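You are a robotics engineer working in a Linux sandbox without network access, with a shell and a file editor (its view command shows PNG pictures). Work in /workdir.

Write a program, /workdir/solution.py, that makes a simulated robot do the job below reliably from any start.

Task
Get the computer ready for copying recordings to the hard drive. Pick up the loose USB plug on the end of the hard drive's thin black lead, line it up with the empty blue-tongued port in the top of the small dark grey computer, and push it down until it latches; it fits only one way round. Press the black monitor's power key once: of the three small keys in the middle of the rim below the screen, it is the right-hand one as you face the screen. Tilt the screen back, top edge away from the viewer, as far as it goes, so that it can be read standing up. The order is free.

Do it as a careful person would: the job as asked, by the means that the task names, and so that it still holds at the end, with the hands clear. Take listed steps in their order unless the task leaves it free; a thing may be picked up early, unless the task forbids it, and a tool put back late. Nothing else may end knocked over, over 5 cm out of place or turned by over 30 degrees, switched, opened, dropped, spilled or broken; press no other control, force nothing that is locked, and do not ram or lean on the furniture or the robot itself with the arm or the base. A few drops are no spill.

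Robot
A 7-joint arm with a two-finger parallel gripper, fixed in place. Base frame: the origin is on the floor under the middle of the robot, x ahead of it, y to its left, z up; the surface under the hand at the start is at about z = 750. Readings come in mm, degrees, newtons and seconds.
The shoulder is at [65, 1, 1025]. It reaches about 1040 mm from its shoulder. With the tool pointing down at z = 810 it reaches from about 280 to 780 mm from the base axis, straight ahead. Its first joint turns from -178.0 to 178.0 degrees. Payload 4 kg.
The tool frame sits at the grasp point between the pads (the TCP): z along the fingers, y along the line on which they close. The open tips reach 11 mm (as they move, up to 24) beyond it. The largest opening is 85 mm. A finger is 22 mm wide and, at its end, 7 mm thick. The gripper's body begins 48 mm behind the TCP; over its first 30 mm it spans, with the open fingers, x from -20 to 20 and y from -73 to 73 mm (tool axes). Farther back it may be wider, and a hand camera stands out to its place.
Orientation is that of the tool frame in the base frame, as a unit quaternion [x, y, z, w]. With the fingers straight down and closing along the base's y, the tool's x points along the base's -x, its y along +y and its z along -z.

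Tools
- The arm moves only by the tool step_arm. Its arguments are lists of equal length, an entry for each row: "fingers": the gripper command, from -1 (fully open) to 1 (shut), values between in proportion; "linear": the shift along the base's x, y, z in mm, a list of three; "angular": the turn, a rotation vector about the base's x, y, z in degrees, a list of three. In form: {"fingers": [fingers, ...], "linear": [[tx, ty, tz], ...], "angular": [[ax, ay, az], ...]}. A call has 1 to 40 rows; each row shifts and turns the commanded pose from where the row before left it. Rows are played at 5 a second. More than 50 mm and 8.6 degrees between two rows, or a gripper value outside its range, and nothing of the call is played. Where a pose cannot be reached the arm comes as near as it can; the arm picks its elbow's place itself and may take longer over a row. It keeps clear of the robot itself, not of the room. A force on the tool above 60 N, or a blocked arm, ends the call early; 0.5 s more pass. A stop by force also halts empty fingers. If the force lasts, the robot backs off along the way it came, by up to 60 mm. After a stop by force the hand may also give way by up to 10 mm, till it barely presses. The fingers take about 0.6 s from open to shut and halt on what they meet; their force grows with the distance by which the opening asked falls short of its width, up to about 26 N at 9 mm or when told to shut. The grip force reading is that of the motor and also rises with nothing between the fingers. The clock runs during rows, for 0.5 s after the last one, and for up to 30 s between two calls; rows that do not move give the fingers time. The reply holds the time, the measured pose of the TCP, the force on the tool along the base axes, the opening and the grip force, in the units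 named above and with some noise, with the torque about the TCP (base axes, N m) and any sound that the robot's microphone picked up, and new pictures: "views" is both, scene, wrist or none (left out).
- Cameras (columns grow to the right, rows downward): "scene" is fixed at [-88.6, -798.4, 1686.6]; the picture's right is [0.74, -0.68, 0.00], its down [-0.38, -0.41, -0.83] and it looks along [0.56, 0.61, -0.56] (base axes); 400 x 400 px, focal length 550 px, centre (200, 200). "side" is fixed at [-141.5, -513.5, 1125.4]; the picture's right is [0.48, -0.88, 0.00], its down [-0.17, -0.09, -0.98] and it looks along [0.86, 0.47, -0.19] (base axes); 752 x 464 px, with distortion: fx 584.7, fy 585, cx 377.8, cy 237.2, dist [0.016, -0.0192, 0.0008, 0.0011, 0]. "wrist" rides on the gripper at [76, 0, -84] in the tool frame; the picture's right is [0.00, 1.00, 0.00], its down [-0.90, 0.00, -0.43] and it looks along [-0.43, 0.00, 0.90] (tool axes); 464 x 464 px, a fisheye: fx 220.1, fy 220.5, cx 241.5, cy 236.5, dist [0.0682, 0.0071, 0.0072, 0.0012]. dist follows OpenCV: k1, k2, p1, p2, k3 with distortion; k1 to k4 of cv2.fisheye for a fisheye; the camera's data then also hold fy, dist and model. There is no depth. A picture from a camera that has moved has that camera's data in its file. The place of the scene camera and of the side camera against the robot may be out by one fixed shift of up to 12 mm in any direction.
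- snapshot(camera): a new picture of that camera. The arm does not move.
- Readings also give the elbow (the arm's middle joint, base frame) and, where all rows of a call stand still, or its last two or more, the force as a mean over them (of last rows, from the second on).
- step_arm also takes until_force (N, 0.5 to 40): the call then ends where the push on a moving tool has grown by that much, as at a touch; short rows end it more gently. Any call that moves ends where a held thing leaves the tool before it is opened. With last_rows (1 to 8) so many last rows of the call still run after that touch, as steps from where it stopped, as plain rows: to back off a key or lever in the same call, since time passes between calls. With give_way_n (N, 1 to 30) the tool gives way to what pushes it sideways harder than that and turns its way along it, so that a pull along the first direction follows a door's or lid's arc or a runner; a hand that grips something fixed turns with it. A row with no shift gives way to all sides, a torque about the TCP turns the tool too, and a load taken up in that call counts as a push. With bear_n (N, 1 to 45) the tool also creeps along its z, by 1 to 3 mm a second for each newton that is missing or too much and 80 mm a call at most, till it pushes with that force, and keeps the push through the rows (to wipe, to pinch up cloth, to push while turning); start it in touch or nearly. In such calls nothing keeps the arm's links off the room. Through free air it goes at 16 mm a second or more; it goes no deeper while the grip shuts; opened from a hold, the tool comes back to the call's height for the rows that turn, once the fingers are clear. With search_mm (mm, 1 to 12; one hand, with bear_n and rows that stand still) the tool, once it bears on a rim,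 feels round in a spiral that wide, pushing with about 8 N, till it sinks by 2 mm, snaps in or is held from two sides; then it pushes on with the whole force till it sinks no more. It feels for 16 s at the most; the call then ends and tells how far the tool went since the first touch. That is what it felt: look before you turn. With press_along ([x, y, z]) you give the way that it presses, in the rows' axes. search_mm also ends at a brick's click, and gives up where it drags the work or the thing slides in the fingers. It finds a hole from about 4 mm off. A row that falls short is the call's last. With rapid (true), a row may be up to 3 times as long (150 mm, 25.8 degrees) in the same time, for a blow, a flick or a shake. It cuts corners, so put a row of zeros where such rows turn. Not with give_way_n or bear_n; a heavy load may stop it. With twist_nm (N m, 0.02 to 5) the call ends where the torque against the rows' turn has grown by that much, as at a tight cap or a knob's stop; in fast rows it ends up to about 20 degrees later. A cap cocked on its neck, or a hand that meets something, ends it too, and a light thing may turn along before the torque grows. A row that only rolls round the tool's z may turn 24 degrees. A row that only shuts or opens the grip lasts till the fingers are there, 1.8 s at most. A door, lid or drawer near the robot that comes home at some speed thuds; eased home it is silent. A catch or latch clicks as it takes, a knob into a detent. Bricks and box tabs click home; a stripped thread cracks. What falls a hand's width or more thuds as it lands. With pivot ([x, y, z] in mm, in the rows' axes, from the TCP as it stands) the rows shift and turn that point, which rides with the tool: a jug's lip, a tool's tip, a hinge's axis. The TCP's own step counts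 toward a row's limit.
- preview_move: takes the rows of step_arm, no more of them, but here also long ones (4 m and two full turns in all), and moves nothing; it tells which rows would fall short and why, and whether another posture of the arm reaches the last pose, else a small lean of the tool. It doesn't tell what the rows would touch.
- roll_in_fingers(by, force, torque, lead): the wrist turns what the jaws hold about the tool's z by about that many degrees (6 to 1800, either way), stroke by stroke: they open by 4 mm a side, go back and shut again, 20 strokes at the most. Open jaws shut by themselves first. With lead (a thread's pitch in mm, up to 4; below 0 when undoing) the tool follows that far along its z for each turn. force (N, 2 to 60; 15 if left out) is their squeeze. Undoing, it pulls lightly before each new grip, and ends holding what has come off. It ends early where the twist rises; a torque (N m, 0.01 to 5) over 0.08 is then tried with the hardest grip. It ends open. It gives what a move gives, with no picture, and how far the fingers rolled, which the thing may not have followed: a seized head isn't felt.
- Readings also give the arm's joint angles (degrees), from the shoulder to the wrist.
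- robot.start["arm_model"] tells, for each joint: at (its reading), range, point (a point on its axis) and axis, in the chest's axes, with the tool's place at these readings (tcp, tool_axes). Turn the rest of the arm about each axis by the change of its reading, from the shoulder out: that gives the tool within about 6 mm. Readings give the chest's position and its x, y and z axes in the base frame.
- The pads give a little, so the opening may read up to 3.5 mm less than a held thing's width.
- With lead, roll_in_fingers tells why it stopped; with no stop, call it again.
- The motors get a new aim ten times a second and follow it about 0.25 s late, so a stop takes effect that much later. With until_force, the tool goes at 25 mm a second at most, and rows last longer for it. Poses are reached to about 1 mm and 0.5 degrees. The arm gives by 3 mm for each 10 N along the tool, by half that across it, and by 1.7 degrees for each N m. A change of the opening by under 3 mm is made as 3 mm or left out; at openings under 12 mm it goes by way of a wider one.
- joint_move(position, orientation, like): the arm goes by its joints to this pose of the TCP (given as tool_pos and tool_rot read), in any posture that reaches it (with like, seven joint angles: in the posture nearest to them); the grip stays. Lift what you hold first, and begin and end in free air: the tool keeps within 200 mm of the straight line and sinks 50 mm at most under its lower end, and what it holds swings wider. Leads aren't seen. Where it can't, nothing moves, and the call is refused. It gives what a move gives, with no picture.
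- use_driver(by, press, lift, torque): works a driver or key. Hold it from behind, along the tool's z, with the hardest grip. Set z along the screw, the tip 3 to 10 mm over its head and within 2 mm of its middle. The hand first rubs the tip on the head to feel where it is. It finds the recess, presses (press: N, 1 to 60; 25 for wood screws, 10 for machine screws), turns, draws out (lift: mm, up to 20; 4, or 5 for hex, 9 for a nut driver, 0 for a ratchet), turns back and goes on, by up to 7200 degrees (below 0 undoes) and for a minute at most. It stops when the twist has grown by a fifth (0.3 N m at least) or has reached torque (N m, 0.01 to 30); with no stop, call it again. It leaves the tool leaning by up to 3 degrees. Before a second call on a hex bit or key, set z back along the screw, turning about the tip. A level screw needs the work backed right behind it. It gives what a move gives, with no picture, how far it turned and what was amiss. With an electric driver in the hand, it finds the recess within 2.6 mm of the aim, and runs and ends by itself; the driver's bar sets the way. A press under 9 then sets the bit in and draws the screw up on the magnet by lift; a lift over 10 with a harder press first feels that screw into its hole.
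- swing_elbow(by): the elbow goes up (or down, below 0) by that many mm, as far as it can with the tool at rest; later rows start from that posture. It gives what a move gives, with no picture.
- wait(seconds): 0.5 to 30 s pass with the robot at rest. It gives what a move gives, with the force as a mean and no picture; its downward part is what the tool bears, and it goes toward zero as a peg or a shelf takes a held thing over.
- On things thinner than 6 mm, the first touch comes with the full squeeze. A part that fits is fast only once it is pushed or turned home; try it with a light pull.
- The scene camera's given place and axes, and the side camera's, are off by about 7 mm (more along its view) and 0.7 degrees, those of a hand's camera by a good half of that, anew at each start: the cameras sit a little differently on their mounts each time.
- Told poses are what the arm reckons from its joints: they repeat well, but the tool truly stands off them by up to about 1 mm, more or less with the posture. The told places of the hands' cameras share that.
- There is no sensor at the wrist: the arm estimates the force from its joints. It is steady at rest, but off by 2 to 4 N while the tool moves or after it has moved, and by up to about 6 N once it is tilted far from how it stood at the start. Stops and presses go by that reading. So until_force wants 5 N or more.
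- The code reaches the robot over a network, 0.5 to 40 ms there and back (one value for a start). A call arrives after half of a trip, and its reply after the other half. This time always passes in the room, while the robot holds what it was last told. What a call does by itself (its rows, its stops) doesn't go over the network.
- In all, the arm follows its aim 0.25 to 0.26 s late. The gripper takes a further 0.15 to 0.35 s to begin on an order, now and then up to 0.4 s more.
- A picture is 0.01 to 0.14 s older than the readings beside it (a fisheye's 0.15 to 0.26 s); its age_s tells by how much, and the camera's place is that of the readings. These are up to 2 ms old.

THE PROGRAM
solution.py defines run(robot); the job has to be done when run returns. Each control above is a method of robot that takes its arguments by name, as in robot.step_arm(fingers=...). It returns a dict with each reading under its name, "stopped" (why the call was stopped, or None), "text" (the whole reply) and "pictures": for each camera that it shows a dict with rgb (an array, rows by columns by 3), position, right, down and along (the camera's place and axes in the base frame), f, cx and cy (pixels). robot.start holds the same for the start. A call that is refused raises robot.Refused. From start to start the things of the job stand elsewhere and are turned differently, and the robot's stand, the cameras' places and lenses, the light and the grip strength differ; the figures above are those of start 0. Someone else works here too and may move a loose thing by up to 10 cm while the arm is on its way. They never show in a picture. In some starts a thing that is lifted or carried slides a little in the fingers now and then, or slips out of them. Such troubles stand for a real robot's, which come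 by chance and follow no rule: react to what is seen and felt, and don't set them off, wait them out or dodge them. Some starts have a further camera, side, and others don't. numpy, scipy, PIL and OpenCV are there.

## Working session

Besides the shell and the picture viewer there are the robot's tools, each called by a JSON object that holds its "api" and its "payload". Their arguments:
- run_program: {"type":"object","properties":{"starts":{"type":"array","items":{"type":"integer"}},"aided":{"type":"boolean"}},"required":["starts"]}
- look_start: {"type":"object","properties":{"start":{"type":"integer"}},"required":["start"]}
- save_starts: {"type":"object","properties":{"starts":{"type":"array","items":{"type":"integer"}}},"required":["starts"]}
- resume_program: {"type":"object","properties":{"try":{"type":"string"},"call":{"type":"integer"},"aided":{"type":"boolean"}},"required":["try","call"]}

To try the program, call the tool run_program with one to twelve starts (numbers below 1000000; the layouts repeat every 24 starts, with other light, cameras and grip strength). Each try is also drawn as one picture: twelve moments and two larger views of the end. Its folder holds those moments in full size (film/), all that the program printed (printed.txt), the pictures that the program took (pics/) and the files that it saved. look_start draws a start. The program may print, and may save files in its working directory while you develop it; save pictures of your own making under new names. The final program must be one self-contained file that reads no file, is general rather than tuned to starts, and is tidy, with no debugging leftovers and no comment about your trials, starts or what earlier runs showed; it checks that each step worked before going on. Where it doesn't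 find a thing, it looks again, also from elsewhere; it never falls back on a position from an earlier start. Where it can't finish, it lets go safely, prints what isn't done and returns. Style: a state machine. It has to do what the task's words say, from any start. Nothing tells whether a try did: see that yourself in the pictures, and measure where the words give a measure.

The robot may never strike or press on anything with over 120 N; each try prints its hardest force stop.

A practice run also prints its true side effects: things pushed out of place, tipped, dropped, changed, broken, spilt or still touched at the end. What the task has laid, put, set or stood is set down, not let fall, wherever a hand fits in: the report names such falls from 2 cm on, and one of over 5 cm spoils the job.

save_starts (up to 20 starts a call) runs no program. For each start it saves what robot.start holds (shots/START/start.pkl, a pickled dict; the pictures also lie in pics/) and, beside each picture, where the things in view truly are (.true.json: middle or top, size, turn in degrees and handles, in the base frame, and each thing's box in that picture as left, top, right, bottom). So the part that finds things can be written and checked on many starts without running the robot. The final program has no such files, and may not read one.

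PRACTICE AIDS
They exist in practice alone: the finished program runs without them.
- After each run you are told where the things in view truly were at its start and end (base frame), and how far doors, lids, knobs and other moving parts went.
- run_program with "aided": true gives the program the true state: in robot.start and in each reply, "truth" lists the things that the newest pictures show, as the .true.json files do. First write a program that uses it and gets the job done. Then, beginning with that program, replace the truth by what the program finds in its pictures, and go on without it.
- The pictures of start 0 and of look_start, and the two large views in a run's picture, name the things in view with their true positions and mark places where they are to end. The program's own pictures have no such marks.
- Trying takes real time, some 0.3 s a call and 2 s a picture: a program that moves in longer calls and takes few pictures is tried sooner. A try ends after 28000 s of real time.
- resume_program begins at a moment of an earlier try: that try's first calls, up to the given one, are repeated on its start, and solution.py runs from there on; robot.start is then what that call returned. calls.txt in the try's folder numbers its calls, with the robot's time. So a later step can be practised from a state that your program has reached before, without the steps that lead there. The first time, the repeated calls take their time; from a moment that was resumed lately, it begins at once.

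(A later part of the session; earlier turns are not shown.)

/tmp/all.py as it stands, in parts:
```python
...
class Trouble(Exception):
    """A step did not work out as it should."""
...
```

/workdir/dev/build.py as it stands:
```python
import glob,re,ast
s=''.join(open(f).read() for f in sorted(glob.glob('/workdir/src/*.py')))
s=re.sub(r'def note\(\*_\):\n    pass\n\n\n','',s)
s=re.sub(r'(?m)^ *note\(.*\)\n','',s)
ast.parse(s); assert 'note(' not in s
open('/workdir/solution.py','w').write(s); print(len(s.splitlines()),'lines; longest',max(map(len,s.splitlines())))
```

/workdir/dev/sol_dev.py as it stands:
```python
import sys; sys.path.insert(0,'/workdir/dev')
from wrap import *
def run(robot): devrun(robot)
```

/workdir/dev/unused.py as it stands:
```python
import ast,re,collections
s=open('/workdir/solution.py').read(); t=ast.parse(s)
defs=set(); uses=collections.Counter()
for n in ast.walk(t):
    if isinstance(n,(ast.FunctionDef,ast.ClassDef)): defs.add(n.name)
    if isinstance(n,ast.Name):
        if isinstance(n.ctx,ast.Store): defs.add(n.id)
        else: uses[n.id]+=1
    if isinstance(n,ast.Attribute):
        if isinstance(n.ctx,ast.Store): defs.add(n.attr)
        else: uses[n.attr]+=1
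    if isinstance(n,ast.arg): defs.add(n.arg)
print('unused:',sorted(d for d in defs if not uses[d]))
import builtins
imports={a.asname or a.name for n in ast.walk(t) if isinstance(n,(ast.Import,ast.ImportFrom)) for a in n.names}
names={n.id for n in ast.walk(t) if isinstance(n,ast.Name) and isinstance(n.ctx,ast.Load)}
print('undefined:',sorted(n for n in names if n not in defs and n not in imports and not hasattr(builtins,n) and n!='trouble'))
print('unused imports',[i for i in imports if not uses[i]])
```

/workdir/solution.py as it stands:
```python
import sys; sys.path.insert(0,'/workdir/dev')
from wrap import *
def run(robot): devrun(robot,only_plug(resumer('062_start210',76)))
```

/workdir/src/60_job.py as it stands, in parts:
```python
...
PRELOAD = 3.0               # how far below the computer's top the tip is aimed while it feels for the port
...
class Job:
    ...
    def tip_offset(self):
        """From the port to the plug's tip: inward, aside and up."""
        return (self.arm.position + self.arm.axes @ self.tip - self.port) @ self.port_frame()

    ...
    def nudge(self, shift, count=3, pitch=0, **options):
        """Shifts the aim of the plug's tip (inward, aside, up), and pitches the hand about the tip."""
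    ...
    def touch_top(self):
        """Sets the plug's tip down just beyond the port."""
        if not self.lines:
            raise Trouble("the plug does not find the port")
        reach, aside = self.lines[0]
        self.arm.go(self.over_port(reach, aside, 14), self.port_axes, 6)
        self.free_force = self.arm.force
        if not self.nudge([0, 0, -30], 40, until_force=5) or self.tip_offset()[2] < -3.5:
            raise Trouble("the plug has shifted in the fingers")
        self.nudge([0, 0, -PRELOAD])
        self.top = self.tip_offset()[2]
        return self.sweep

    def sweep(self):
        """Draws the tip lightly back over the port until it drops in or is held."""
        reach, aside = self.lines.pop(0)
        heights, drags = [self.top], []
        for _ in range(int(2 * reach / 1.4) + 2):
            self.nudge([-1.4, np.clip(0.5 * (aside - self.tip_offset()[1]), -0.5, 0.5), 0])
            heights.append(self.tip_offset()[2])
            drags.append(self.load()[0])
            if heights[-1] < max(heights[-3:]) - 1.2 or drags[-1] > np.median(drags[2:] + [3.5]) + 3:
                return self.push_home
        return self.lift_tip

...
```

```bash
cd /workdir && python3 - <<'EOF'
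p='/workdir/src/60_job.py'; s=open(p).read()
old=s[s.index('        if not self.nudge([0, 0, -30], 40, until_force=5)'):s.index('    def sweep(self):')]
new='''        self.nudge([0, 0, -30], 40, until_force=5)
        self.top = self.tip_offset()[2]
        for _ in range(8):      # the stop may come short of the top, so the tip must be felt to sink no more
            if self.top < -3.5:
                break
            self.nudge([0, 0, -PRELOAD])
            before, self.top = self.top, self.tip_offset()[2]
            if self.top > before - 0.5:
                return self.sweep
        raise Trouble("the plug has shifted in the fingers")

'''
open(p,'w').write(s.replace(old,new))
EOF
python3 dev/build.py && python3 dev/unused.py && cp dev/sol_dev.py solution.py && python3 -c "
print([s for s in range(240,330) if s%24 in (2,3,9,12,15,16,17,18,21,22,23)])"
```

```text
1200 lines; longest 120
unused: ['_', '__init__']
undefined: []
unused imports []
[242, 243, 249, 252, 255, 256, 257, 258, 261, 262, 263, 266, 267, 273, 276, 279, 280, 281, 282, 285, 286, 287, 290, 291, 297, 300, 303, 304, 305, 306, 309, 310, 311, 314, 315, 321, 324, 327, 328, 329]
```

{"api": "run_program", "payload": {"starts": [242,243,249,252,255,256,257,258,261,262,263,282], "aided": true}}

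```text
start 242: the program ran to its end; ended at 358 s after 184 calls; force stops 0; side effects: none; picture: runs/071_start242/film.png
truly, at the start (base frame, mm): hard drive plug middle [442.0, -159.0, 757.0], turned 33.0 degrees; small computer middle [887.0, 132.0, 815.0], turned -98.0 degrees; monitor screen middle [636.0, -334.0, 962.0], turned to 0.0 degrees (shut -15.0, open 4.0); long white string offcut middle [314.0, -342.0, 754.0]; long white string offcut middle [282.0, -443.0, 755.0]; torn plain string sleeve middle [298.0, -419.0, 752.0], its own corners [[246.0, -384.0, 752.0], [258.0, -467.0, 752.0], [340.0, -471.0, 752.0], [343.0, -364.0, 752.0]], 100% lying open; felt pick middle [251.0, -479.0, 754.0], turned -90.0 degrees; side cutting pliers middle [352.0, -279.0, 757.0], turned -90.0 degrees; medium old black string middle [307.0, -488.0, 753.0]; peach-dot string sleeve middle [338.0, -448.0, 752.0], its own corners [[284.0, -407.0, 752.0], [299.0, -504.0, 752.0], [394.0, -490.0, 752.0], [376.0, -390.0, 752.0]], 100% lying open; opened string packet middle [366.0, -414.0, 755.0], turned -52.0 degrees; mahogany ukulele g string middle [366.0, -566.0, 818.0], slid to 0.0 (shut 0.0, open 3.0); long old black string middle [349.0, -465.0, 757.0]; mahogany ukulele c string middle [376.0, -571.0, 818.0], slid to 0.0 (shut 0.0, open 3.0)
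truly, at the end (base frame, mm): hard drive plug middle [820.0, 166.0, 891.0], turned -97.0 degrees; small computer middle [887.0, 132.0, 815.0], turned -98.0 degrees; monitor screen middle [648.0, -328.0, 968.0], turned to -15.0 degrees (shut -15.0, open 4.0); computer power button middle [812.0, 100.0, 881.0], slid to -0.0 (shut 0.0, open 2.0); hard drive lead middle [742.0, 125.0, 819.0]; video plug middle [937.0, 53.0, 895.0], turned -98.0 degrees; external hard drive middle [716.0, 3.0, 758.0], turned -124.0 degrees; capo lever middle [739.0, 265.0, 755.0], turned to 0.0 degrees (shut 0.0, open -24.0); ukulele capo middle [732.0, 292.0, 755.0], turned -90.0 degrees; monitor video lead middle [778.0, -111.0, 786.0]; computer plug middle [1018.0, -60.0, 880.0], turned -90.0 degrees; computer cord middle [998.0, -10.0, 776.0]; monitor cord middle [759.0, -159.0, 763.0]; spruce ukulele e string tuning peg middle [548.0, 339.0, 765.0], turned to 0.0 degrees (shut 0.0, open 360.0); headphones middle [905.0, 300.0, 1377.0], turned -90.0 degrees; stubby screwdriver middle [925.0, 370.0, 766.0], turned -65.0 degrees
truly, parts that move: monitor screen turns from -15 (shut) to 4 (open) degrees: 0 at the start, -15 to 0.2 on the way, -15 at the end; mahogany ukulele g string slides from 0 (shut) to 3 (open) mm: 0 at the start, 0 to 0 on the way, 0 at the end; mahogany ukulele c string slides from 0 (shut) to 3 (open) mm: 0 at the start, 0 to 0 on the way, 0 at the end; tuner display turns from -150 (shut) to 150 (open) degrees: -0 at the start, -0 to -0 on the way, -0 at the end; computer power button slides from 0 (shut) to 2 (open) mm: -0 at the start, -0 to -0 on the way, -0 at the end; capo lever turns from 0 (shut) to -24 (open) degrees: 0 at the start, 0 to 0 on the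 way, 0 at the end; spruce ukulele g string tuning peg turns from 0 (shut) to 360 (open) degrees: -0 at the start, -0 to -0 on the way, -0 at the end; spruce ukulele e string tuning peg turns from 0 (shut) to 360 (open) degrees: 0 at the start, 0 to 0 on the way, 0 at the end
END []

start 243: the program ran to its end; ended at 356 s after 184 calls; force stops 0; side effects: none; picture: runs/071_start243/film.png
truly, at the start (base frame, mm): hard drive plug middle [442.0, -159.0, 757.0], turned 33.0 degrees; small computer middle [881.0, 111.0, 815.0], turned -98.0 degrees; monitor power key middle [621.0, -348.0, 820.0], slid to -0.0 (shut 0.0, open 1.0); monitor screen middle [636.0, -334.0, 962.0], turned to 0.0 degrees (shut -15.0, open 4.0); side cutting pliers middle [352.0, -279.0, 757.0], turned -90.0 degrees; long white string offcut middle [314.0, -342.0, 754.0]; medium white string offcut middle [336.0, -358.0, 756.0]; mahogany ukulele g string tuning peg middle [445.0, -349.0, 776.0], turned to -0.0 degrees (shut 0.0, open 360.0); torn plain string sleeve middle [298.0, -419.0, 752.0], its own corners [[246.0, -384.0, 752.0], [258.0, -467.0, 752.0], [340.0, -471.0, 752.0], [343.0, -364.0, 752.0]], 100% lying open; pliers handle middle [433.0, -278.0, 758.0], turned to -0.0 degrees (shut 0.0, open 62.0); medium white string offcut middle [422.0, -297.0, 752.0]; tuner display middle [516.0, -295.0, 800.0], turned to -0.0 degrees (shut -150.0, open 150.0); long white string offcut middle [282.0, -443.0, 755.0]; mahogany ukulele c string tuning peg middle [460.0, -318.0, 768.0], turned to -0.0 degrees (shut 0.0, open 360.0); opened string packet middle [366.0, -414.0, 755.0], turned -52.0 degrees; thin old black string middle [337.0, -438.0, 757.0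]
truly, at the end (base frame, mm): hard drive plug middle [814.0, 144.0, 892.0], turned -96.0 degrees; small computer middle [881.0, 111.0, 815.0], turned -98.0 degrees; monitor power key middle [602.0, -361.0, 836.0], slid to -0.0 (shut 0.0, open 1.0); monitor screen middle [649.0, -328.0, 968.0], turned to -15.0 degrees (shut -15.0, open 4.0); computer power button middle [806.0, 79.0, 881.0], slid to -0.0 (shut 0.0, open 2.0); hard drive lead middle [730.0, 109.0, 819.0]; video plug middle [931.0, 32.0, 895.0], turned -98.0 degrees; external hard drive middle [709.0, -4.0, 758.0], turned -115.0 degrees; monitor video lead middle [776.0, -114.0, 786.0]; capo lever middle [739.0, 265.0, 755.0], turned to 0.0 degrees (shut 0.0, open -24.0); ukulele capo middle [732.0, 292.0, 755.0], turned -90.0 degrees; computer plug middle [1018.0, -60.0, 880.0], turned -90.0 degrees; monitor cord middle [759.0, -159.0, 763.0]; computer cord middle [992.0, -24.0, 777.0]; spruce ukulele e string tuning peg middle [548.0, 339.0, 765.0], turned to 0.0 degrees (shut 0.0, open 360.0); monitor plug middle [1018.0, -180.0, 880.0], turned -90.0 degrees
truly, parts that move: monitor power key slides from 0 (shut) to 1 (open) mm: -0 at the start, -0 to -0 on the way, -0 at the end; monitor screen turns from -15 (shut) to 4 (open) degrees: 0 at the start, -15 to 0.1 on the way, -15 at the end; mahogany ukulele g string tuning peg turns from 0 (shut) to 360 (open) degrees: -0 at the start, -0 to -0 on the way, -0 at the end; pliers handle turns from 0 (shut) to 62 (open) degrees: -0 at the start, -0 to -0 on the way, -0 at the end; tuner display turns from -150 (shut) to 150 (open) degrees: -0 at the start, -0 to -0 on the way, -0 at the end; mahogany ukulele c string tuning peg turns from 0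 (shut) to 360 (open) degrees: -0 at the start, -0 to -0 on the way, -0 at the end; monitor dimmer key slides from 0 (shut) to 1 (open) mm: -0 at the start, -0 to -0 on the way, -0 at the end; mahogany ukulele g string slides from 0 (shut) to 3 (open) mm: 0 at the start, 0 to 0 on the way, 0 at the end
END []

start 249: the program ran to its end; ended at 360 s after 188 calls; force stops 0; side effects: none; picture: runs/071_start249/film.png
truly, at the start (base frame, mm): hard drive plug middle [442.0, -159.0, 757.0], turned 33.0 degrees; small computer middle [886.0, 126.0, 815.0], turned -82.0 degrees; monitor power key middle [621.0, -348.0, 820.0], slid to -0.0 (shut 0.0, open 1.0); monitor screen middle [636.0, -334.0, 962.0], turned to 0.0 degrees (shut -15.0, open 4.0)
truly, at the end (base frame, mm): hard drive plug middle [814.0, 141.0, 891.0], turned -82.0 degrees; small computer middle [886.0, 126.0, 815.0], turned -82.0 degrees; monitor power key middle [602.0, -360.0, 836.0], slid to -0.0 (shut 0.0, open 1.0); monitor screen middle [648.0, -328.0, 968.0], turned to -15.0 degrees (shut -15.0, open 4.0); computer power button middle [822.0, 75.0, 881.0], slid to -0.0 (shut 0.0, open 2.0); hard drive lead middle [729.0, 66.0, 827.0]; video plug middle [955.0, 64.0, 895.0], turned -82.0 degrees; external hard drive middle [692.0, -23.0, 758.0], turned -92.0 degrees; capo lever middle [739.0, 265.0, 755.0], turned to 0.0 degrees (shut 0.0, open -24.0); monitor video lead middle [782.0, -107.0, 786.0]; ukulele capo middle [732.0, 292.0, 755.0], turned -89.0 degrees; computer plug middle [1018.0, -60.0, 880.0], turned -90.0 degrees; computer cord middle [1008.0, 9.0, 778.0]; monitor cord middle [759.0, -159.0, 763.0]; spruce ukulele e string tuning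 peg middle [548.0, 339.0, 765.0], turned to 0.0 degrees (shut 0.0, open 360.0); monitor plug middle [1018.0, -180.0, 880.0], turned -90.0 degrees
truly, parts that move: monitor power key slides from 0 (shut) to 1 (open) mm: -0 at the start, -0 to -0 on the way, -0 at the end; monitor screen turns from -15 (shut) to 4 (open) degrees: 0 at the start, -15 to 0.4 on the way, -15 at the end; computer power button slides from 0 (shut) to 2 (open) mm: -0 at the start, -0 to -0 on the way, -0 at the end; capo lever turns from 0 (shut) to -24 (open) degrees: 0 at the start, 0 to 0 on the way, 0 at the end; spruce ukulele c string tuning peg turns from 0 (shut) to 360 (open) degrees: -0 at the start, -0 to -0 on the way, -0 at the end; spruce ukulele g string tuning peg turns from 0 (shut) to 360 (open) degrees: -0 at the start, -0 to -0 on the way, -0 at the end; spruce ukulele e string tuning peg turns from 0 (shut) to 360 (open) degrees: 0 at the start, 0 to 0 on the way, 0 at the end; tuner display turns from -150 (shut) to 150 (open) degrees: -0 at the start, -0 to -0 on the way, -0 at the end
END []

start 252: the program ran to its end; ended at 351 s after 184 calls; force stops 0; side effects: none; picture: runs/071_start252/film.png
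truly, at the start (base frame, mm): hard drive plug middle [236.0, -460.0, 757.0], turned -12.0 degrees; small computer middle [670.0, -479.0, 815.0], turned -123.0 degrees; monitor power key middle [228.0, -721.0, 820.0], slid to -0.0 (shut 0.0, open 1.0); monitor screen middle [249.0, -721.0, 962.0], turned to 0.0 degrees (shut -15.0, open 4.0); long white string offcut middle [16.0, -499.0, 754.0]; long white string offcut middle [-78.0, -548.0, 755.0]; felt pick middle [-126.0, -552.0, 754.0], turned -135.0 degrees; torn plain string sleeve middle [-50.0, -542.0, 752.0], its own corners [[-62.0, -480.0, 752.0], [-113.0, -548.0, 752.0], [-57.0, -609.0, 752.0], [21.0, -535.0, 752.0]], 100% lying open; medium white string offcut middle [20.0, -526.0, 756.0]; side cutting pliers middle [88.0, -482.0, 757.0], turned -135.0 degrees; thin old black string middle [-36.0, -584.0, 757.0]; medium old black string middle [-93.0, -598.0, 753.0]; peach-dot string sleeve middle [-42.0, -591.0, 752.0], its own corners [[-52.0, -524.0, 752.0], [-109.0, -603.0, 752.0], [-32.0, -660.0, 752.0], [26.0, -578.0, 752.0]], 100% lying open; opened string packet middle [2.0, -587.0, 755.0], turned -97.0 degrees; long old black string middle [-47.0, -611.0, 757.0]; short old black string middle [-87.0, -626.0, 755.0]
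truly, at the end (base frame, mm): hard drive plug middle [624.0, -420.0, 891.0], turned -122.0 degrees; small computer middle [670.0, -479.0, 815.0], turned -123.0 degrees; monitor power key middle [205.0, -721.0, 836.0], slid to -0.0 (shut 0.0, open 1.0); monitor screen middle [261.0, -729.0, 968.0], turned to -15.0 degrees (shut -15.0, open 4.0); computer power button middle [588.0, -476.0, 881.0], slid to -0.0 (shut 0.0, open 2.0); hard drive lead middle [543.0, -424.0, 821.0]; video plug middle [682.0, -571.0, 895.0], turned -123.0 degrees; external hard drive middle [506.0, -541.0, 758.0], turned -135.0 degrees; capo lever middle [745.0, -371.0, 755.0], turned to 0.0 degrees (shut 0.0, open -24.0); ukulele capo middle [760.0, -347.0, 755.0], turned -134.0 degrees; spruce ukulele c string tuning peg middle [722.0, -243.0, 766.0], turned to -0.0 degrees (shut 0.0, open 360.0); monitor video lead middle [498.0, -642.0, 785.0]; spruce ukulele e string tuning peg middle [663.0, -183.0, 765.0], turned to 0.0 degrees (shut 0.0, open 360.0); spruce ukulele g string tuning peg middle [746.0, -218.0, 774.0], turned to -0.0 degrees (shut 0.0, open 360.0); spruce ukulele a string tuning peg middle [687.0, -159.0, 774.0], turned to 0.0 degrees (shut 0.0, open 360.0); monitor cord middle [459.0, -685.0, 763.0]
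truly, parts that move: monitor power key slides from 0 (shut) to 1 (open) mm: -0 at the start, -0 to -0 on the way, -0 at the end; monitor screen turns from -15 (shut) to 4 (open) degrees: 0 at the start, -15 to 0.4 on the way, -15 at the end; tuner display turns from -150 (shut) to 150 (open) degrees: -0 at the start, -0 to -0 on the way, -0 at the end; pliers handle turns from 0 (shut) to 62 (open) degrees: -0 at the start, -0 to -0 on the way, -0 at the end; mahogany ukulele c string tuning peg turns from 0 (shut) to 360 (open) degrees: -0 at the start, -0 to -0 on the way, -0 at the end; mahogany ukulele g string tuning peg turns from 0 (shut) to 360 (open) degrees: -0 at the start, -0 to -0 on the way, -0 at the end; monitor dimmer key slides from 0 (shut) to 1 (open) mm: -0 at the start, -0 to -0 on the way, -0 at the end; monitor brighter key slides from 0 (shut) to 1 (open) mm: -0 at the start, -0 to -0 on the way, -0 at the end
END []

start 255: the program ran to its end; ended at 356 s after 188 calls; force stops 0; side effects: none; picture: runs/071_start255/film.png
truly, at the start (base frame, mm): hard drive plug middle [442.0, -159.0, 757.0], turned 33.0 degrees; small computer middle [892.0, 75.0, 815.0], turned -100.0 degrees; monitor screen middle [636.0, -334.0, 962.0], turned to 0.0 degrees (shut -15.0, open 4.0); tuner display middle [516.0, -295.0, 800.0], turned to -0.0 degrees (shut -150.0, open 150.0); mahogany ukulele g string tuning peg middle [445.0, -349.0, 776.0], turned to -0.0 degrees (shut 0.0, open 360.0); side cutting pliers middle [352.0, -279.0, 757.0], turned -90.0 degrees; mahogany ukulele c string tuning peg middle [460.0, -318.0, 768.0], turned to -0.0 degrees (shut 0.0, open 360.0); pliers handle middle [433.0, -278.0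, 758.0], turned to -0.0 degrees (shut 0.0, open 62.0); clip tuner middle [513.0, -304.0, 774.0], turned -26.0 degrees; nail clipper lever middle [437.0, -393.0, 768.0], turned to -0.0 degrees (shut 0.0, open 28.0); long white string offcut middle [314.0, -342.0, 754.0]; mahogany ukulele a string tuning peg middle [521.0, -386.0, 776.0], turned to -0.0 degrees (shut 0.0, open 360.0); nail clipper middle [436.0, -387.0, 756.0], turned -80.0 degrees; opened string packet middle [366.0, -414.0, 755.0], turned -52.0 degrees; mahogany ukulele e string tuning peg middle [536.0, -355.0, 767.0], turned to -0.0 degrees (shut 0.0, open 360.0); thin old black string middle [337.0, -438.0, 757.0]
truly, at the end (base frame, mm): hard drive plug middle [828.0, 112.0, 891.0], turned -100.0 degrees; small computer middle [892.0, 75.0, 815.0], turned -100.0 degrees; monitor screen middle [649.0, -328.0, 968.0], turned to -15.0 degrees (shut -15.0, open 4.0); computer power button middle [816.0, 45.0, 881.0], slid to -0.0 (shut 0.0, open 2.0); hard drive lead middle [736.0, 80.0, 823.0]; video plug middle [939.0, -5.0, 895.0], turned -100.0 degrees; external hard drive middle [702.0, -10.0, 758.0], turned -106.0 degrees; monitor video lead middle [777.0, -124.0, 787.0]; computer plug middle [1018.0, -60.0, 880.0], turned -90.0 degrees; capo lever middle [739.0, 265.0, 755.0], turned to 0.0 degrees (shut 0.0, open -24.0); monitor cord middle [759.0, -159.0, 763.0]; ukulele capo middle [732.0, 292.0, 755.0], turned -90.0 degrees; computer cord middle [998.0, -49.0, 779.0]; monitor plug middle [1018.0, -180.0, 880.0], turned -90.0 degrees; headphones middle [905.0, 300.0, 1377.0], turned -90.0 degrees; stubby screwdriver middle [925.0, 370.0, 766.0], turned -65.0 degrees
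truly, parts that move: monitor screen turns from -15 (shut) to 4 (open) degrees: 0 at the start, -15 to 0.3 on the way, -15 at the end; tuner display turns from -150 (shut) to 150 (open) degrees: -0 at the start, -0 to -0 on the way, -0 at the end; mahogany ukulele g string tuning peg turns from 0 (shut) to 360 (open) degrees: -0 at the start, -0 to -0 on the way, -0 at the end; mahogany ukulele c string tuning peg turns from 0 (shut) to 360 (open) degrees: -0 at the start, -0 to -0 on the way, -0 at the end; pliers handle turns from 0 (shut) to 62 (open) degrees: -0 at the start, -0 to -0 on the way, -0 at the end; nail clipper lever turns from 0 (shut) to 28 (open) degrees: -0 at the start, -0 to -0 on the way, -0 at the end; mahogany ukulele a string tuning peg turns from 0 (shut) to 360 (open) degrees: -0 at the start, -0 to -0 on the way, -0 at the end; mahogany ukulele e string tuning peg turns from 0 (shut) to 360 (open) degrees: -0 at the start, -0 to -0 on the way, -0 at the end
END []

start 256: the program ran to its end; ended at 349 s after 184 calls; force stops 0; side effects: none; picture: runs/071_start256/film.png
truly, at the start (base frame, mm): hard drive plug middle [442.0, -159.0, 757.0], turned 33.0 degrees; small computer middle [896.0, 78.0, 815.0], turned -103.0 degrees; monitor screen middle [636.0, -334.0, 962.0], turned to 0.0 degrees (shut -15.0, open 4.0); tuner display middle [516.0, -295.0, 800.0], turned to -0.0 degrees (shut -150.0, open 150.0); hard drive lead middle [540.0, -27.0, 753.0]; pliers handle middle [433.0, -278.0, 758.0], turned to -0.0 degrees (shut 0.0, open 62.0); clip tuner middle [513.0, -304.0, 774.0], turned -26.0 degrees; mahogany ukulele c string tuning peg middle [460.0, -318.0, 768.0], turned to -0.0 degrees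 (shut 0.0, open 360.0); side cutting pliers middle [352.0, -279.0, 757.0], turned -90.0 degrees; medium white string offcut middle [422.0, -297.0, 752.0]; tuner clip lever middle [510.0, -309.0, 761.0], turned to -3.3 degrees (shut -3.0, open 20.0); mahogany ukulele g string tuning peg middle [445.0, -349.0, 776.0], turned to -0.0 degrees (shut 0.0, open 360.0); monitor middle [660.0, -320.0, 844.0], turned -59.0 degrees; mahogany ukulele e string tuning peg middle [536.0, -355.0, 767.0], turned to -0.0 degrees (shut 0.0, open 360.0); mahogany ukulele a string tuning peg middle [521.0, -386.0, 776.0], turned to -0.0 degrees (shut 0.0, open 360.0); external hard drive middle [690.0, -25.0, 758.0], turned -90.0 degrees
truly, at the end (base frame, mm): hard drive plug middle [833.0, 119.0, 891.0], turned -103.0 degrees; small computer middle [896.0, 78.0, 815.0], turned -103.0 degrees; monitor screen middle [648.0, -328.0, 968.0], turned to -15.0 degrees (shut -15.0, open 4.0); computer power button middle [818.0, 53.0, 881.0], slid to -0.0 (shut 0.0, open 2.0); hard drive lead middle [745.0, 97.0, 821.0]; video plug middle [938.0, -5.0, 895.0], turned -103.0 degrees; external hard drive middle [713.0, -2.0, 758.0], turned -118.0 degrees; monitor video lead middle [777.0, -123.0, 787.0]; computer plug middle [1018.0, -60.0, 880.0], turned -90.0 degrees; capo lever middle [739.0, 265.0, 755.0], turned to 0.0 degrees (shut 0.0, open -24.0); monitor cord middle [759.0, -159.0, 763.0]; ukulele capo middle [732.0, 292.0, 755.0], turned -90.0 degrees; computer cord middle [998.0, -52.0, 780.0]; monitor plug middle [1018.0, -180.0, 880.0], turned -90.0 degrees; headphones middle [905.0, 300.0, 1377.0], turned -90.0 degrees; stubby screwdriver middle [925.0, 370.0, 766.0], turned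 -65.0 degrees
truly, parts that move: monitor screen turns from -15 (shut) to 4 (open) degrees: 0 at the start, -15 to 0.3 on the way, -15 at the end; tuner display turns from -150 (shut) to 150 (open) degrees: -0 at the start, -0 to -0 on the way, -0 at the end; pliers handle turns from 0 (shut) to 62 (open) degrees: -0 at the start, -0 to -0 on the way, -0 at the end; mahogany ukulele c string tuning peg turns from 0 (shut) to 360 (open) degrees: -0 at the start, -0 to -0 on the way, -0 at the end; tuner clip lever turns from -3 (shut) to 20 (open) degrees: -3.3 at the start, -3.3 to -3.3 on the way, -3.3 at the end; mahogany ukulele g string tuning peg turns from 0 (shut) to 360 (open) degrees: -0 at the start, -0 to -0 on the way, -0 at the end; mahogany ukulele e string tuning peg turns from 0 (shut) to 360 (open) degrees: -0 at the start, -0 to -0 on the way, -0 at the end; mahogany ukulele a string tuning peg turns from 0 (shut) to 360 (open) degrees: -0 at the start, -0 to -0 on the way, -0 at the end
END []

start 257: the program ran to its end; ended at 347 s after 189 calls; force stops 0; side effects: none; picture: runs/071_start257/film.png
truly, at the start (base frame, mm): hard drive plug middle [442.0, -159.0, 757.0], turned 33.0 degrees; small computer middle [898.0, 94.0, 815.0], turned -74.0 degrees; monitor power key middle [621.0, -348.0, 820.0], slid to -0.0 (shut 0.0, open 1.0); monitor screen middle [636.0, -334.0, 962.0], turned to 0.0 degrees (shut -15.0, open 4.0); hard drive lead middle [540.0, -27.0, 753.0]; spruce ukulele e string tuning peg middle [548.0, 339.0, 765.0], turned to 0.0 degrees (shut 0.0, open 360.0); spruce ukulele a string tuning peg middle [548.0, 373.0, 774.0], turned to 0.0 degrees (shut 0.0, open 360.0)
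truly, at the end (base frame, mm): hard drive plug middle [825.0, 98.0, 891.0], turned -75.0 degrees; small computer middle [898.0, 94.0, 815.0], turned -74.0 degrees; monitor screen middle [649.0, -329.0, 968.0], turned to -15.0 degrees (shut -15.0, open 4.0); computer power button middle [841.0, 34.0, 881.0], slid to -0.0 (shut 0.0, open 2.0); hard drive lead middle [730.0, 48.0, 826.0]; video plug middle [974.0, 41.0, 895.0], turned -74.0 degrees; external hard drive middle [690.0, -25.0, 758.0], turned -90.0 degrees; monitor video lead middle [788.0, -113.0, 786.0]; computer plug middle [1018.0, -60.0, 880.0], turned -90.0 degrees; capo lever middle [739.0, 265.0, 755.0], turned to 0.0 degrees (shut 0.0, open -24.0); ukulele capo middle [732.0, 292.0, 755.0], turned -90.0 degrees; monitor cord middle [759.0, -159.0, 763.0]; computer cord middle [1006.0, -4.0, 775.0]; monitor plug middle [1018.0, -180.0, 880.0], turned -90.0 degrees; headphones middle [905.0, 300.0, 1377.0], turned -90.0 degrees; stubby screwdriver middle [925.0, 370.0, 766.0], turned -65.0 degrees
truly, parts that move: monitor power key slides from 0 (shut) to 1 (open) mm: -0 at the start, -0 to -0 on the way, -0 at the end; monitor screen turns from -15 (shut) to 4 (open) degrees: 0 at the start, -15 to 0.3 on the way, -15 at the end; spruce ukulele e string tuning peg turns from 0 (shut) to 360 (open) degrees: 0 at the start, 0 to 0 on the way, 0 at the end; spruce ukulele a string tuning peg turns from 0 (shut) to 360 (open) degrees: 0 at the start, 0 to 0 on the way, 0 at the end; tuner display turns from -150 (shut) to 150 (open) degrees: -0 at the start, -0 to -0 on the way, -0 at the end; monitor dimmer key slides from 0 (shut) to 1 (open) mm: -0 at the start, -0 to -0 on the way, -0 at the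 end; capo lever turns from 0 (shut) to -24 (open) degrees: 0 at the start, 0 to 0 on the way, 0 at the end; spruce ukulele g string tuning peg turns from 0 (shut) to 360 (open) degrees: -0 at the start, -0 to -0 on the way, -0 at the end
END []

start 258: the program ran to its end; ended at 330 s after 174 calls; force stops 0; side effects: none; picture: runs/071_start258/film.png
truly, at the start (base frame, mm): hard drive plug middle [442.0, 41.0, 757.0], turned 33.0 degrees; small computer middle [810.0, 333.0, 815.0], turned -92.0 degrees; monitor power key middle [621.0, -148.0, 820.0], slid to -0.0 (shut 0.0, open 1.0); monitor screen middle [636.0, -134.0, 962.0], turned to 0.0 degrees (shut -15.0, open 4.0)
truly, at the end (base frame, mm): hard drive plug middle [741.0, 360.0, 892.0], turned -92.0 degrees; small computer middle [810.0, 333.0, 815.0], turned -92.0 degrees; monitor power key middle [602.0, -161.0, 836.0], slid to -0.0 (shut 0.0, open 1.0); monitor screen middle [648.0, -128.0, 968.0], turned to -15.0 degrees (shut -15.0, open 4.0); computer power button middle [739.0, 293.0, 881.0], slid to -0.0 (shut 0.0, open 2.0); hard drive lead middle [681.0, 331.0, 824.0]; video plug middle [868.0, 260.0, 895.0], turned -92.0 degrees; external hard drive middle [703.0, 202.0, 758.0], turned -119.0 degrees; monitor video lead middle [764.0, 92.0, 785.0]; capo lever middle [739.0, 465.0, 755.0], turned to 0.0 degrees (shut 0.0, open -24.0); ukulele capo middle [732.0, 492.0, 755.0], turned -89.0 degrees; monitor cord middle [759.0, 41.0, 763.0]; spruce ukulele c string tuning peg middle [632.0, 539.0, 766.0], turned to -0.0 degrees (shut 0.0, open 360.0); computer plug middle [1018.0, 140.0, 880.0], turned -90.0 degrees; spruce ukulele g string tuning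 peg middle [632.0, 573.0, 774.0], turned to -0.0 degrees (shut 0.0, open 360.0); computer cord middle [970.0, 200.0, 778.0]
truly, parts that move: monitor power key slides from 0 (shut) to 1 (open) mm: -0 at the start, -0 to -0 on the way, -0 at the end; monitor screen turns from -15 (shut) to 4 (open) degrees: 0 at the start, -15 to 0.2 on the way, -15 at the end; monitor dimmer key slides from 0 (shut) to 1 (open) mm: -0 at the start, -0 to -0 on the way, -0 at the end; monitor brighter key slides from 0 (shut) to 1 (open) mm: -0 at the start, -0 to -0 on the way, -0 at the end; tuner display turns from -150 (shut) to 150 (open) degrees: -0 at the start, -0 to -0 on the way, -0 at the end; tuner power button slides from 0 (shut) to 1 (open) mm: -0 at the start, -0 to -0 on the way, -0 at the end; computer power button slides from 0 (shut) to 2 (open) mm: -0 at the start, -0 to -0 on the way, -0 at the end; capo lever turns from 0 (shut) to -24 (open) degrees: 0 at the start, 0 to 0 on the way, 0 at the end
END []

start 261: the program ran to its end; ended at 1477 s after 576 calls; force stops 0; side effects: none; picture: runs/071_start261/film.png
truly, at the start (base frame, mm): hard drive plug middle [442.0, -209.0, 757.0], turned 33.0 degrees; small computer middle [905.0, 158.0, 815.0], turned -95.0 degrees; monitor screen middle [636.0, -384.0, 962.0], turned to 0.0 degrees (shut -15.0, open 4.0); hard drive lead middle [540.0, -77.0, 753.0]; spruce ukulele e string tuning peg middle [548.0, 289.0, 765.0], turned to 0.0 degrees (shut 0.0, open 360.0); external hard drive middle [690.0, -75.0, 758.0], turned -90.0 degrees; spruce ukulele a string tuning peg middle [548.0, 323.0, 774.0], turned to 0.0 degrees (shut 0.0, open 360.0)
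truly, at the end (base frame, mm): hard drive plug middle [462.0, 133.0, 771.0], turned -70.0 degrees; small computer middle [905.0, 158.0, 815.0], turned -95.0 degrees; monitor screen middle [648.0, -378.0, 968.0], turned to -15.0 degrees (shut -15.0, open 4.0)
truly, parts that move: monitor screen turns from -15 (shut) to 4 (open) degrees: 0 at the start, -15 to 0.2 on the way, -15 at the end; spruce ukulele e string tuning peg turns from 0 (shut) to 360 (open) degrees: 0 at the start, 0 to 0 on the way, 0 at the end; spruce ukulele a string tuning peg turns from 0 (shut) to 360 (open) degrees: 0 at the start, 0 to 0 on the way, 0 at the end; capo lever turns from 0 (shut) to -24 (open) degrees: 0 at the start, 0 to 0 on the way, 0 at the end; spruce ukulele a string slides from 0 (shut) to 3 (open) mm: 0 at the start, 0 to 0 on the way, 0 at the end; spruce ukulele e string slides from 0 (shut) to 3 (open) mm: 0 at the start, 0 to 0 on the way, 0 at the end; spruce ukulele c string slides from 0 (shut) to 3 (open) mm: 0 at the start, 0 to 0 on the way, 0 at the end; spruce ukulele g string slides from 0 (shut) to 3 (open) mm: 0 at the start, 0 to 0 on the way, 0 at the end
touch_top the plug has shifted in the fingers
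seek_plug the plug is not in sight
seek_plug the plug is not in sight
seek_plug the plug is not in sight
seek_plug the plug is not in sight
seek_plug the plug is not in sight
seek_plug the plug is not in sight
seek_plug the plug is not in sight
END ['the plug is not latched in its port']

start 262: the program ran to its end; ended at 330 s after 177 calls; force stops 0; side effects: none; picture: runs/071_start262/film.png
truly, at the start (base frame, mm): hard drive plug middle [442.0, -159.0, 757.0], turned 33.0 degrees; small computer middle [775.0, 121.0, 815.0], turned -88.0 degrees; monitor screen middle [636.0, -334.0, 962.0], turned to 0.0 degrees (shut -15.0, open 4.0); long white string offcut middle [314.0, -342.0, 754.0]; torn plain string sleeve middle [298.0, -419.0, 752.0], its own corners [[246.0, -384.0, 752.0], [258.0, -467.0, 752.0], [340.0, -471.0, 752.0], [343.0, -364.0, 752.0]], 100% lying open; long white string offcut middle [283.0, -443.0, 755.0]; side cutting pliers middle [353.0, -279.0, 757.0], turned -90.0 degrees; felt pick middle [251.0, -479.0, 754.0], turned -90.0 degrees; thin old black string middle [337.0, -438.0, 757.0]; opened string packet middle [366.0, -414.0, 755.0], turned -52.0 degrees; peach-dot string sleeve middle [338.0, -448.0, 752.0], its own corners [[284.0, -407.0, 752.0], [299.0, -504.0, 752.0], [394.0, -490.0, 752.0], [377.0, -390.0, 752.0]], 100% lying open; medium old black string middle [307.0, -488.0, 753.0]; long old black string middle [349.0, -465.0, 757.0]; mahogany ukulele g string middle [366.0, -566.0, 818.0], slid to 0.0 (shut 0.0, open 3.0); mahogany ukulele g string tuning peg middle [445.0, -348.0, 776.0], turned to -0.0 degrees (shut 0.0, open 360.0); short old black string middle [331.0, -504.0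, 755.0]
truly, at the end (base frame, mm): hard drive plug middle [704.0, 144.0, 891.0], turned -88.0 degrees; small computer middle [775.0, 121.0, 815.0], turned -88.0 degrees; monitor power key middle [602.0, -360.0, 836.0], slid to -0.0 (shut 0.0, open 1.0); monitor screen middle [648.0, -327.0, 968.0], turned to -15.0 degrees (shut -15.0, open 4.0); computer power button middle [707.0, 76.0, 881.0], slid to -0.0 (shut 0.0, open 2.0); hard drive lead middle [648.0, 82.0, 822.0]; video plug middle [838.0, 53.0, 895.0], turned -88.0 degrees; external hard drive middle [690.0, -25.0, 758.0], turned -90.0 degrees; capo lever middle [739.0, 265.0, 755.0], turned to 0.0 degrees (shut 0.0, open -24.0); monitor video lead middle [758.0, -109.0, 785.0]; ukulele capo middle [732.0, 292.0, 755.0], turned -89.0 degrees; spruce ukulele c string tuning peg middle [632.0, 339.0, 766.0], turned to -0.0 degrees (shut 0.0, open 360.0); spruce ukulele g string tuning peg middle [632.0, 373.0, 774.0], turned to -0.0 degrees (shut 0.0, open 360.0); monitor cord middle [759.0, -159.0, 763.0]; computer cord middle [955.0, 1.0, 780.0]; computer plug middle [1018.0, -60.0, 880.0], turned -90.0 degrees
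truly, parts that move: monitor screen turns from -15 (shut) to 4 (open) degrees: 0 at the start, -15 to 0.4 on the way, -15 at the end; mahogany ukulele g string slides from 0 (shut) to 3 (open) mm: 0 at the start, 0 to 0 on the way, 0 at the end; mahogany ukulele g string tuning peg turns from 0 (shut) to 360 (open) degrees: -0 at the start, -0 to -0 on the way, -0 at the end; tuner display turns from -150 (shut) to 150 (open) degrees: -0 at the start, -0 to -0 on the way, -0 at the end; pliers handle turns from 0 (shut) to 62 (open) degrees: -0 at the start, -0 to -0 on the way, -0 at the end; mahogany ukulele c string tuning peg turns from 0 (shut) to 360 (open) degrees: -0 at the start, -0 to -0 on the way, -0 at the end; nail clipper lever turns from 0 (shut) to 28 (open) degrees: -0 at the start, -0 to -0 on the way, -0 at the end; mahogany ukulele e string tuning peg turns from 0 (shut) to 360 (open) degrees: -0 at the start, -0 to -0 on the way, -0 at the end
END []

start 263: the program ran to its end; ended at 317 s after 172 calls; force stops 0; side effects: none; picture: runs/071_start263/film.png
truly, at the start (base frame, mm): hard drive plug middle [200.0, -495.0, 757.0], turned -12.0 degrees; small computer middle [688.0, -568.0, 815.0], turned -141.0 degrees; monitor power key middle [193.0, -756.0, 820.0], slid to -0.0 (shut 0.0, open 1.0); monitor screen middle [214.0, -757.0, 962.0], turned to 0.0 degrees (shut -15.0, open 4.0)
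truly, at the end (base frame, mm): hard drive plug middle [664.0, -497.0, 891.0], turned -141.0 degrees; small computer middle [688.0, -568.0, 815.0], turned -141.0 degrees; monitor power key middle [171.0, -751.0, 836.0], slid to -0.0 (shut 0.0, open 1.0); monitor screen middle [227.0, -761.0, 968.0], turned to -15.0 degrees (shut -15.0, open 4.0); computer power button middle [611.0, -540.0, 881.0], slid to -0.0 (shut 0.0, open 2.0); hard drive lead middle [548.0, -512.0, 824.0]; video plug middle [671.0, -659.0, 895.0], turned -141.0 degrees; external hard drive middle [471.0, -576.0, 758.0], turned -135.0 degrees; capo lever middle [710.0, -406.0, 755.0], turned to 0.0 degrees (shut 0.0, open -24.0); ukulele capo middle [725.0, -382.0, 755.0], turned -134.0 degrees; monitor video lead middle [466.0, -692.0, 785.0]; spruce ukulele e string tuning peg middle [627.0, -218.0, 765.0], turned to 0.0 degrees (shut 0.0, open 360.0); computer plug middle [678.0, -833.0, 880.0], turned -135.0 degrees; monitor cord middle [424.0, -720.0, 763.0]; computer cord middle [688.0, -768.0, 776.0]; wax tin lid middle [863.0, -318.0, 768.0], turned -135.0 degrees
truly, parts that move: monitor power key slides from 0 (shut) to 1 (open) mm: -0 at the start, -0 to -0 on the way, -0 at the end; monitor screen turns from -15 (shut) to 4 (open) degrees: 0 at the start, -15 to 0.2 on the way, -15 at the end; computer power button slides from 0 (shut) to 2 (open) mm: -0 at the start, -0 to -0 on the way, -0 at the end; capo lever turns from 0 (shut) to -24 (open) degrees: 0 at the start, 0 to 0 on the way, 0 at the end; spruce ukulele c string tuning peg turns from 0 (shut) to 360 (open) degrees: -0 at the start, -0 to -0 on the way, -0 at the end; spruce ukulele g string tuning peg turns from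 0 (shut) to 360 (open) degrees: -0 at the start, -0 to -0 on the way, -0 at the end; spruce ukulele e string tuning peg turns from 0 (shut) to 360 (open) degrees: 0 at the start, 0 to 0 on the way, 0 at the end; tuner display turns from -150 (shut) to 150 (open) degrees: -0 at the start, -0 to -0 on the way, -0 at the end
END []

start 282: the program ran to its end; ended at 444 s after 238 calls; force stops 0; side effects: none; picture: runs/071_start282/film.png
truly, at the start (base frame, mm): hard drive plug middle [442.0, 41.0, 757.0], turned 33.0 degrees; small computer middle [810.0, 333.0, 815.0], turned -92.0 degrees; monitor power key middle [621.0, -148.0, 820.0], slid to -0.0 (shut 0.0, open 1.0); monitor screen middle [636.0, -134.0, 962.0], turned to 0.0 degrees (shut -15.0, open 4.0); tuner display middle [516.0, -95.0, 800.0], turned to -0.0 degrees (shut -150.0, open 150.0); side cutting pliers middle [353.0, -79.0, 757.0], turned -90.0 degrees; mahogany ukulele c string tuning peg middle [460.0, -118.0, 768.0], turned to -0.0 degrees (shut 0.0, open 360.0); pliers handle middle [433.0, -78.0, 758.0], turned to -0.0 degrees (shut 0.0, open 62.0); medium white string offcut middle [422.0, -97.0, 752.0]; clip tuner middle [513.0, -104.0, 774.0], turned -26.0 degrees; monitor dimmer key middle [599.0, -112.0, 820.0], slid to -0.0 (shut 0.0, open 1.0); nail clipper lever middle [437.0, -193.0, 768.0], turned to -0.0 degrees (shut 0.0, open 28.0); monitor brighter key middle [610.0, -130.0, 820.0], slid to -0.0 (shut 0.0, open 1.0); nail clipper middle [436.0, -187.0, 756.0], turned -80.0 degrees; mahogany ukulele a string tuning peg middle [521.0, -186.0, 776.0], turned to -0.0 degrees (shut 0.0, open 360.0); opened string packet middle [366.0, -214.0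, 755.0], turned -52.0 degrees
truly, at the end (base frame, mm): hard drive plug middle [740.0, 361.0, 891.0], turned -92.0 degrees; small computer middle [810.0, 333.0, 815.0], turned -92.0 degrees; monitor power key middle [602.0, -162.0, 836.0], slid to -0.0 (shut 0.0, open 1.0); monitor screen middle [649.0, -129.0, 968.0], turned to -15.0 degrees (shut -15.0, open 4.0); computer power button middle [739.0, 293.0, 881.0], slid to -0.0 (shut 0.0, open 2.0); hard drive lead middle [687.0, 333.0, 830.0]; video plug middle [868.0, 260.0, 895.0], turned -92.0 degrees; external hard drive middle [703.0, 203.0, 758.0], turned -118.0 degrees; monitor video lead middle [764.0, 91.0, 785.0]; capo lever middle [739.0, 465.0, 755.0], turned to 0.0 degrees (shut 0.0, open -24.0); ukulele capo middle [733.0, 492.0, 755.0], turned -90.0 degrees; monitor cord middle [759.0, 41.0, 763.0]; spruce ukulele c string tuning peg middle [633.0, 539.0, 766.0], turned to -0.0 degrees (shut 0.0, open 360.0); computer plug middle [1018.0, 140.0, 880.0], turned -90.0 degrees; spruce ukulele g string tuning peg middle [632.0, 573.0, 774.0], turned to -0.0 degrees (shut 0.0, open 360.0); computer cord middle [970.0, 199.0, 778.0]
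truly, parts that move: monitor power key slides from 0 (shut) to 1 (open) mm: -0 at the start, -0 to -0 on the way, -0 at the end; monitor screen turns from -15 (shut) to 4 (open) degrees: 0 at the start, -15 to 0.3 on the way, -15 at the end; tuner display turns from -150 (shut) to 150 (open) degrees: -0 at the start, -0 to -0 on the way, -0 at the end; mahogany ukulele c string tuning peg turns from 0 (shut) to 360 (open) degrees: -0 at the start, -0 to -0 on the way, -0 at the end; pliers handle turns from 0 (shut) to 62 (open) degrees: -0 at the start, -0 to -0 on the way, -0 at the end; monitor dimmer key slides from 0 (shut) to 1 (open) mm: -0 at the start, -0 to -0 on the way, -0 at the end; nail clipper lever turns from 0 (shut) to 28 (open) degrees: -0 at the start, -0 to -0 on the way, -0 at the end; monitor brighter key slides from 0 (shut) to 1 (open) mm: -0 at the start, -0 to -0 on the way, -0 at the end
bring_plug the computer is not where it was
END []
```

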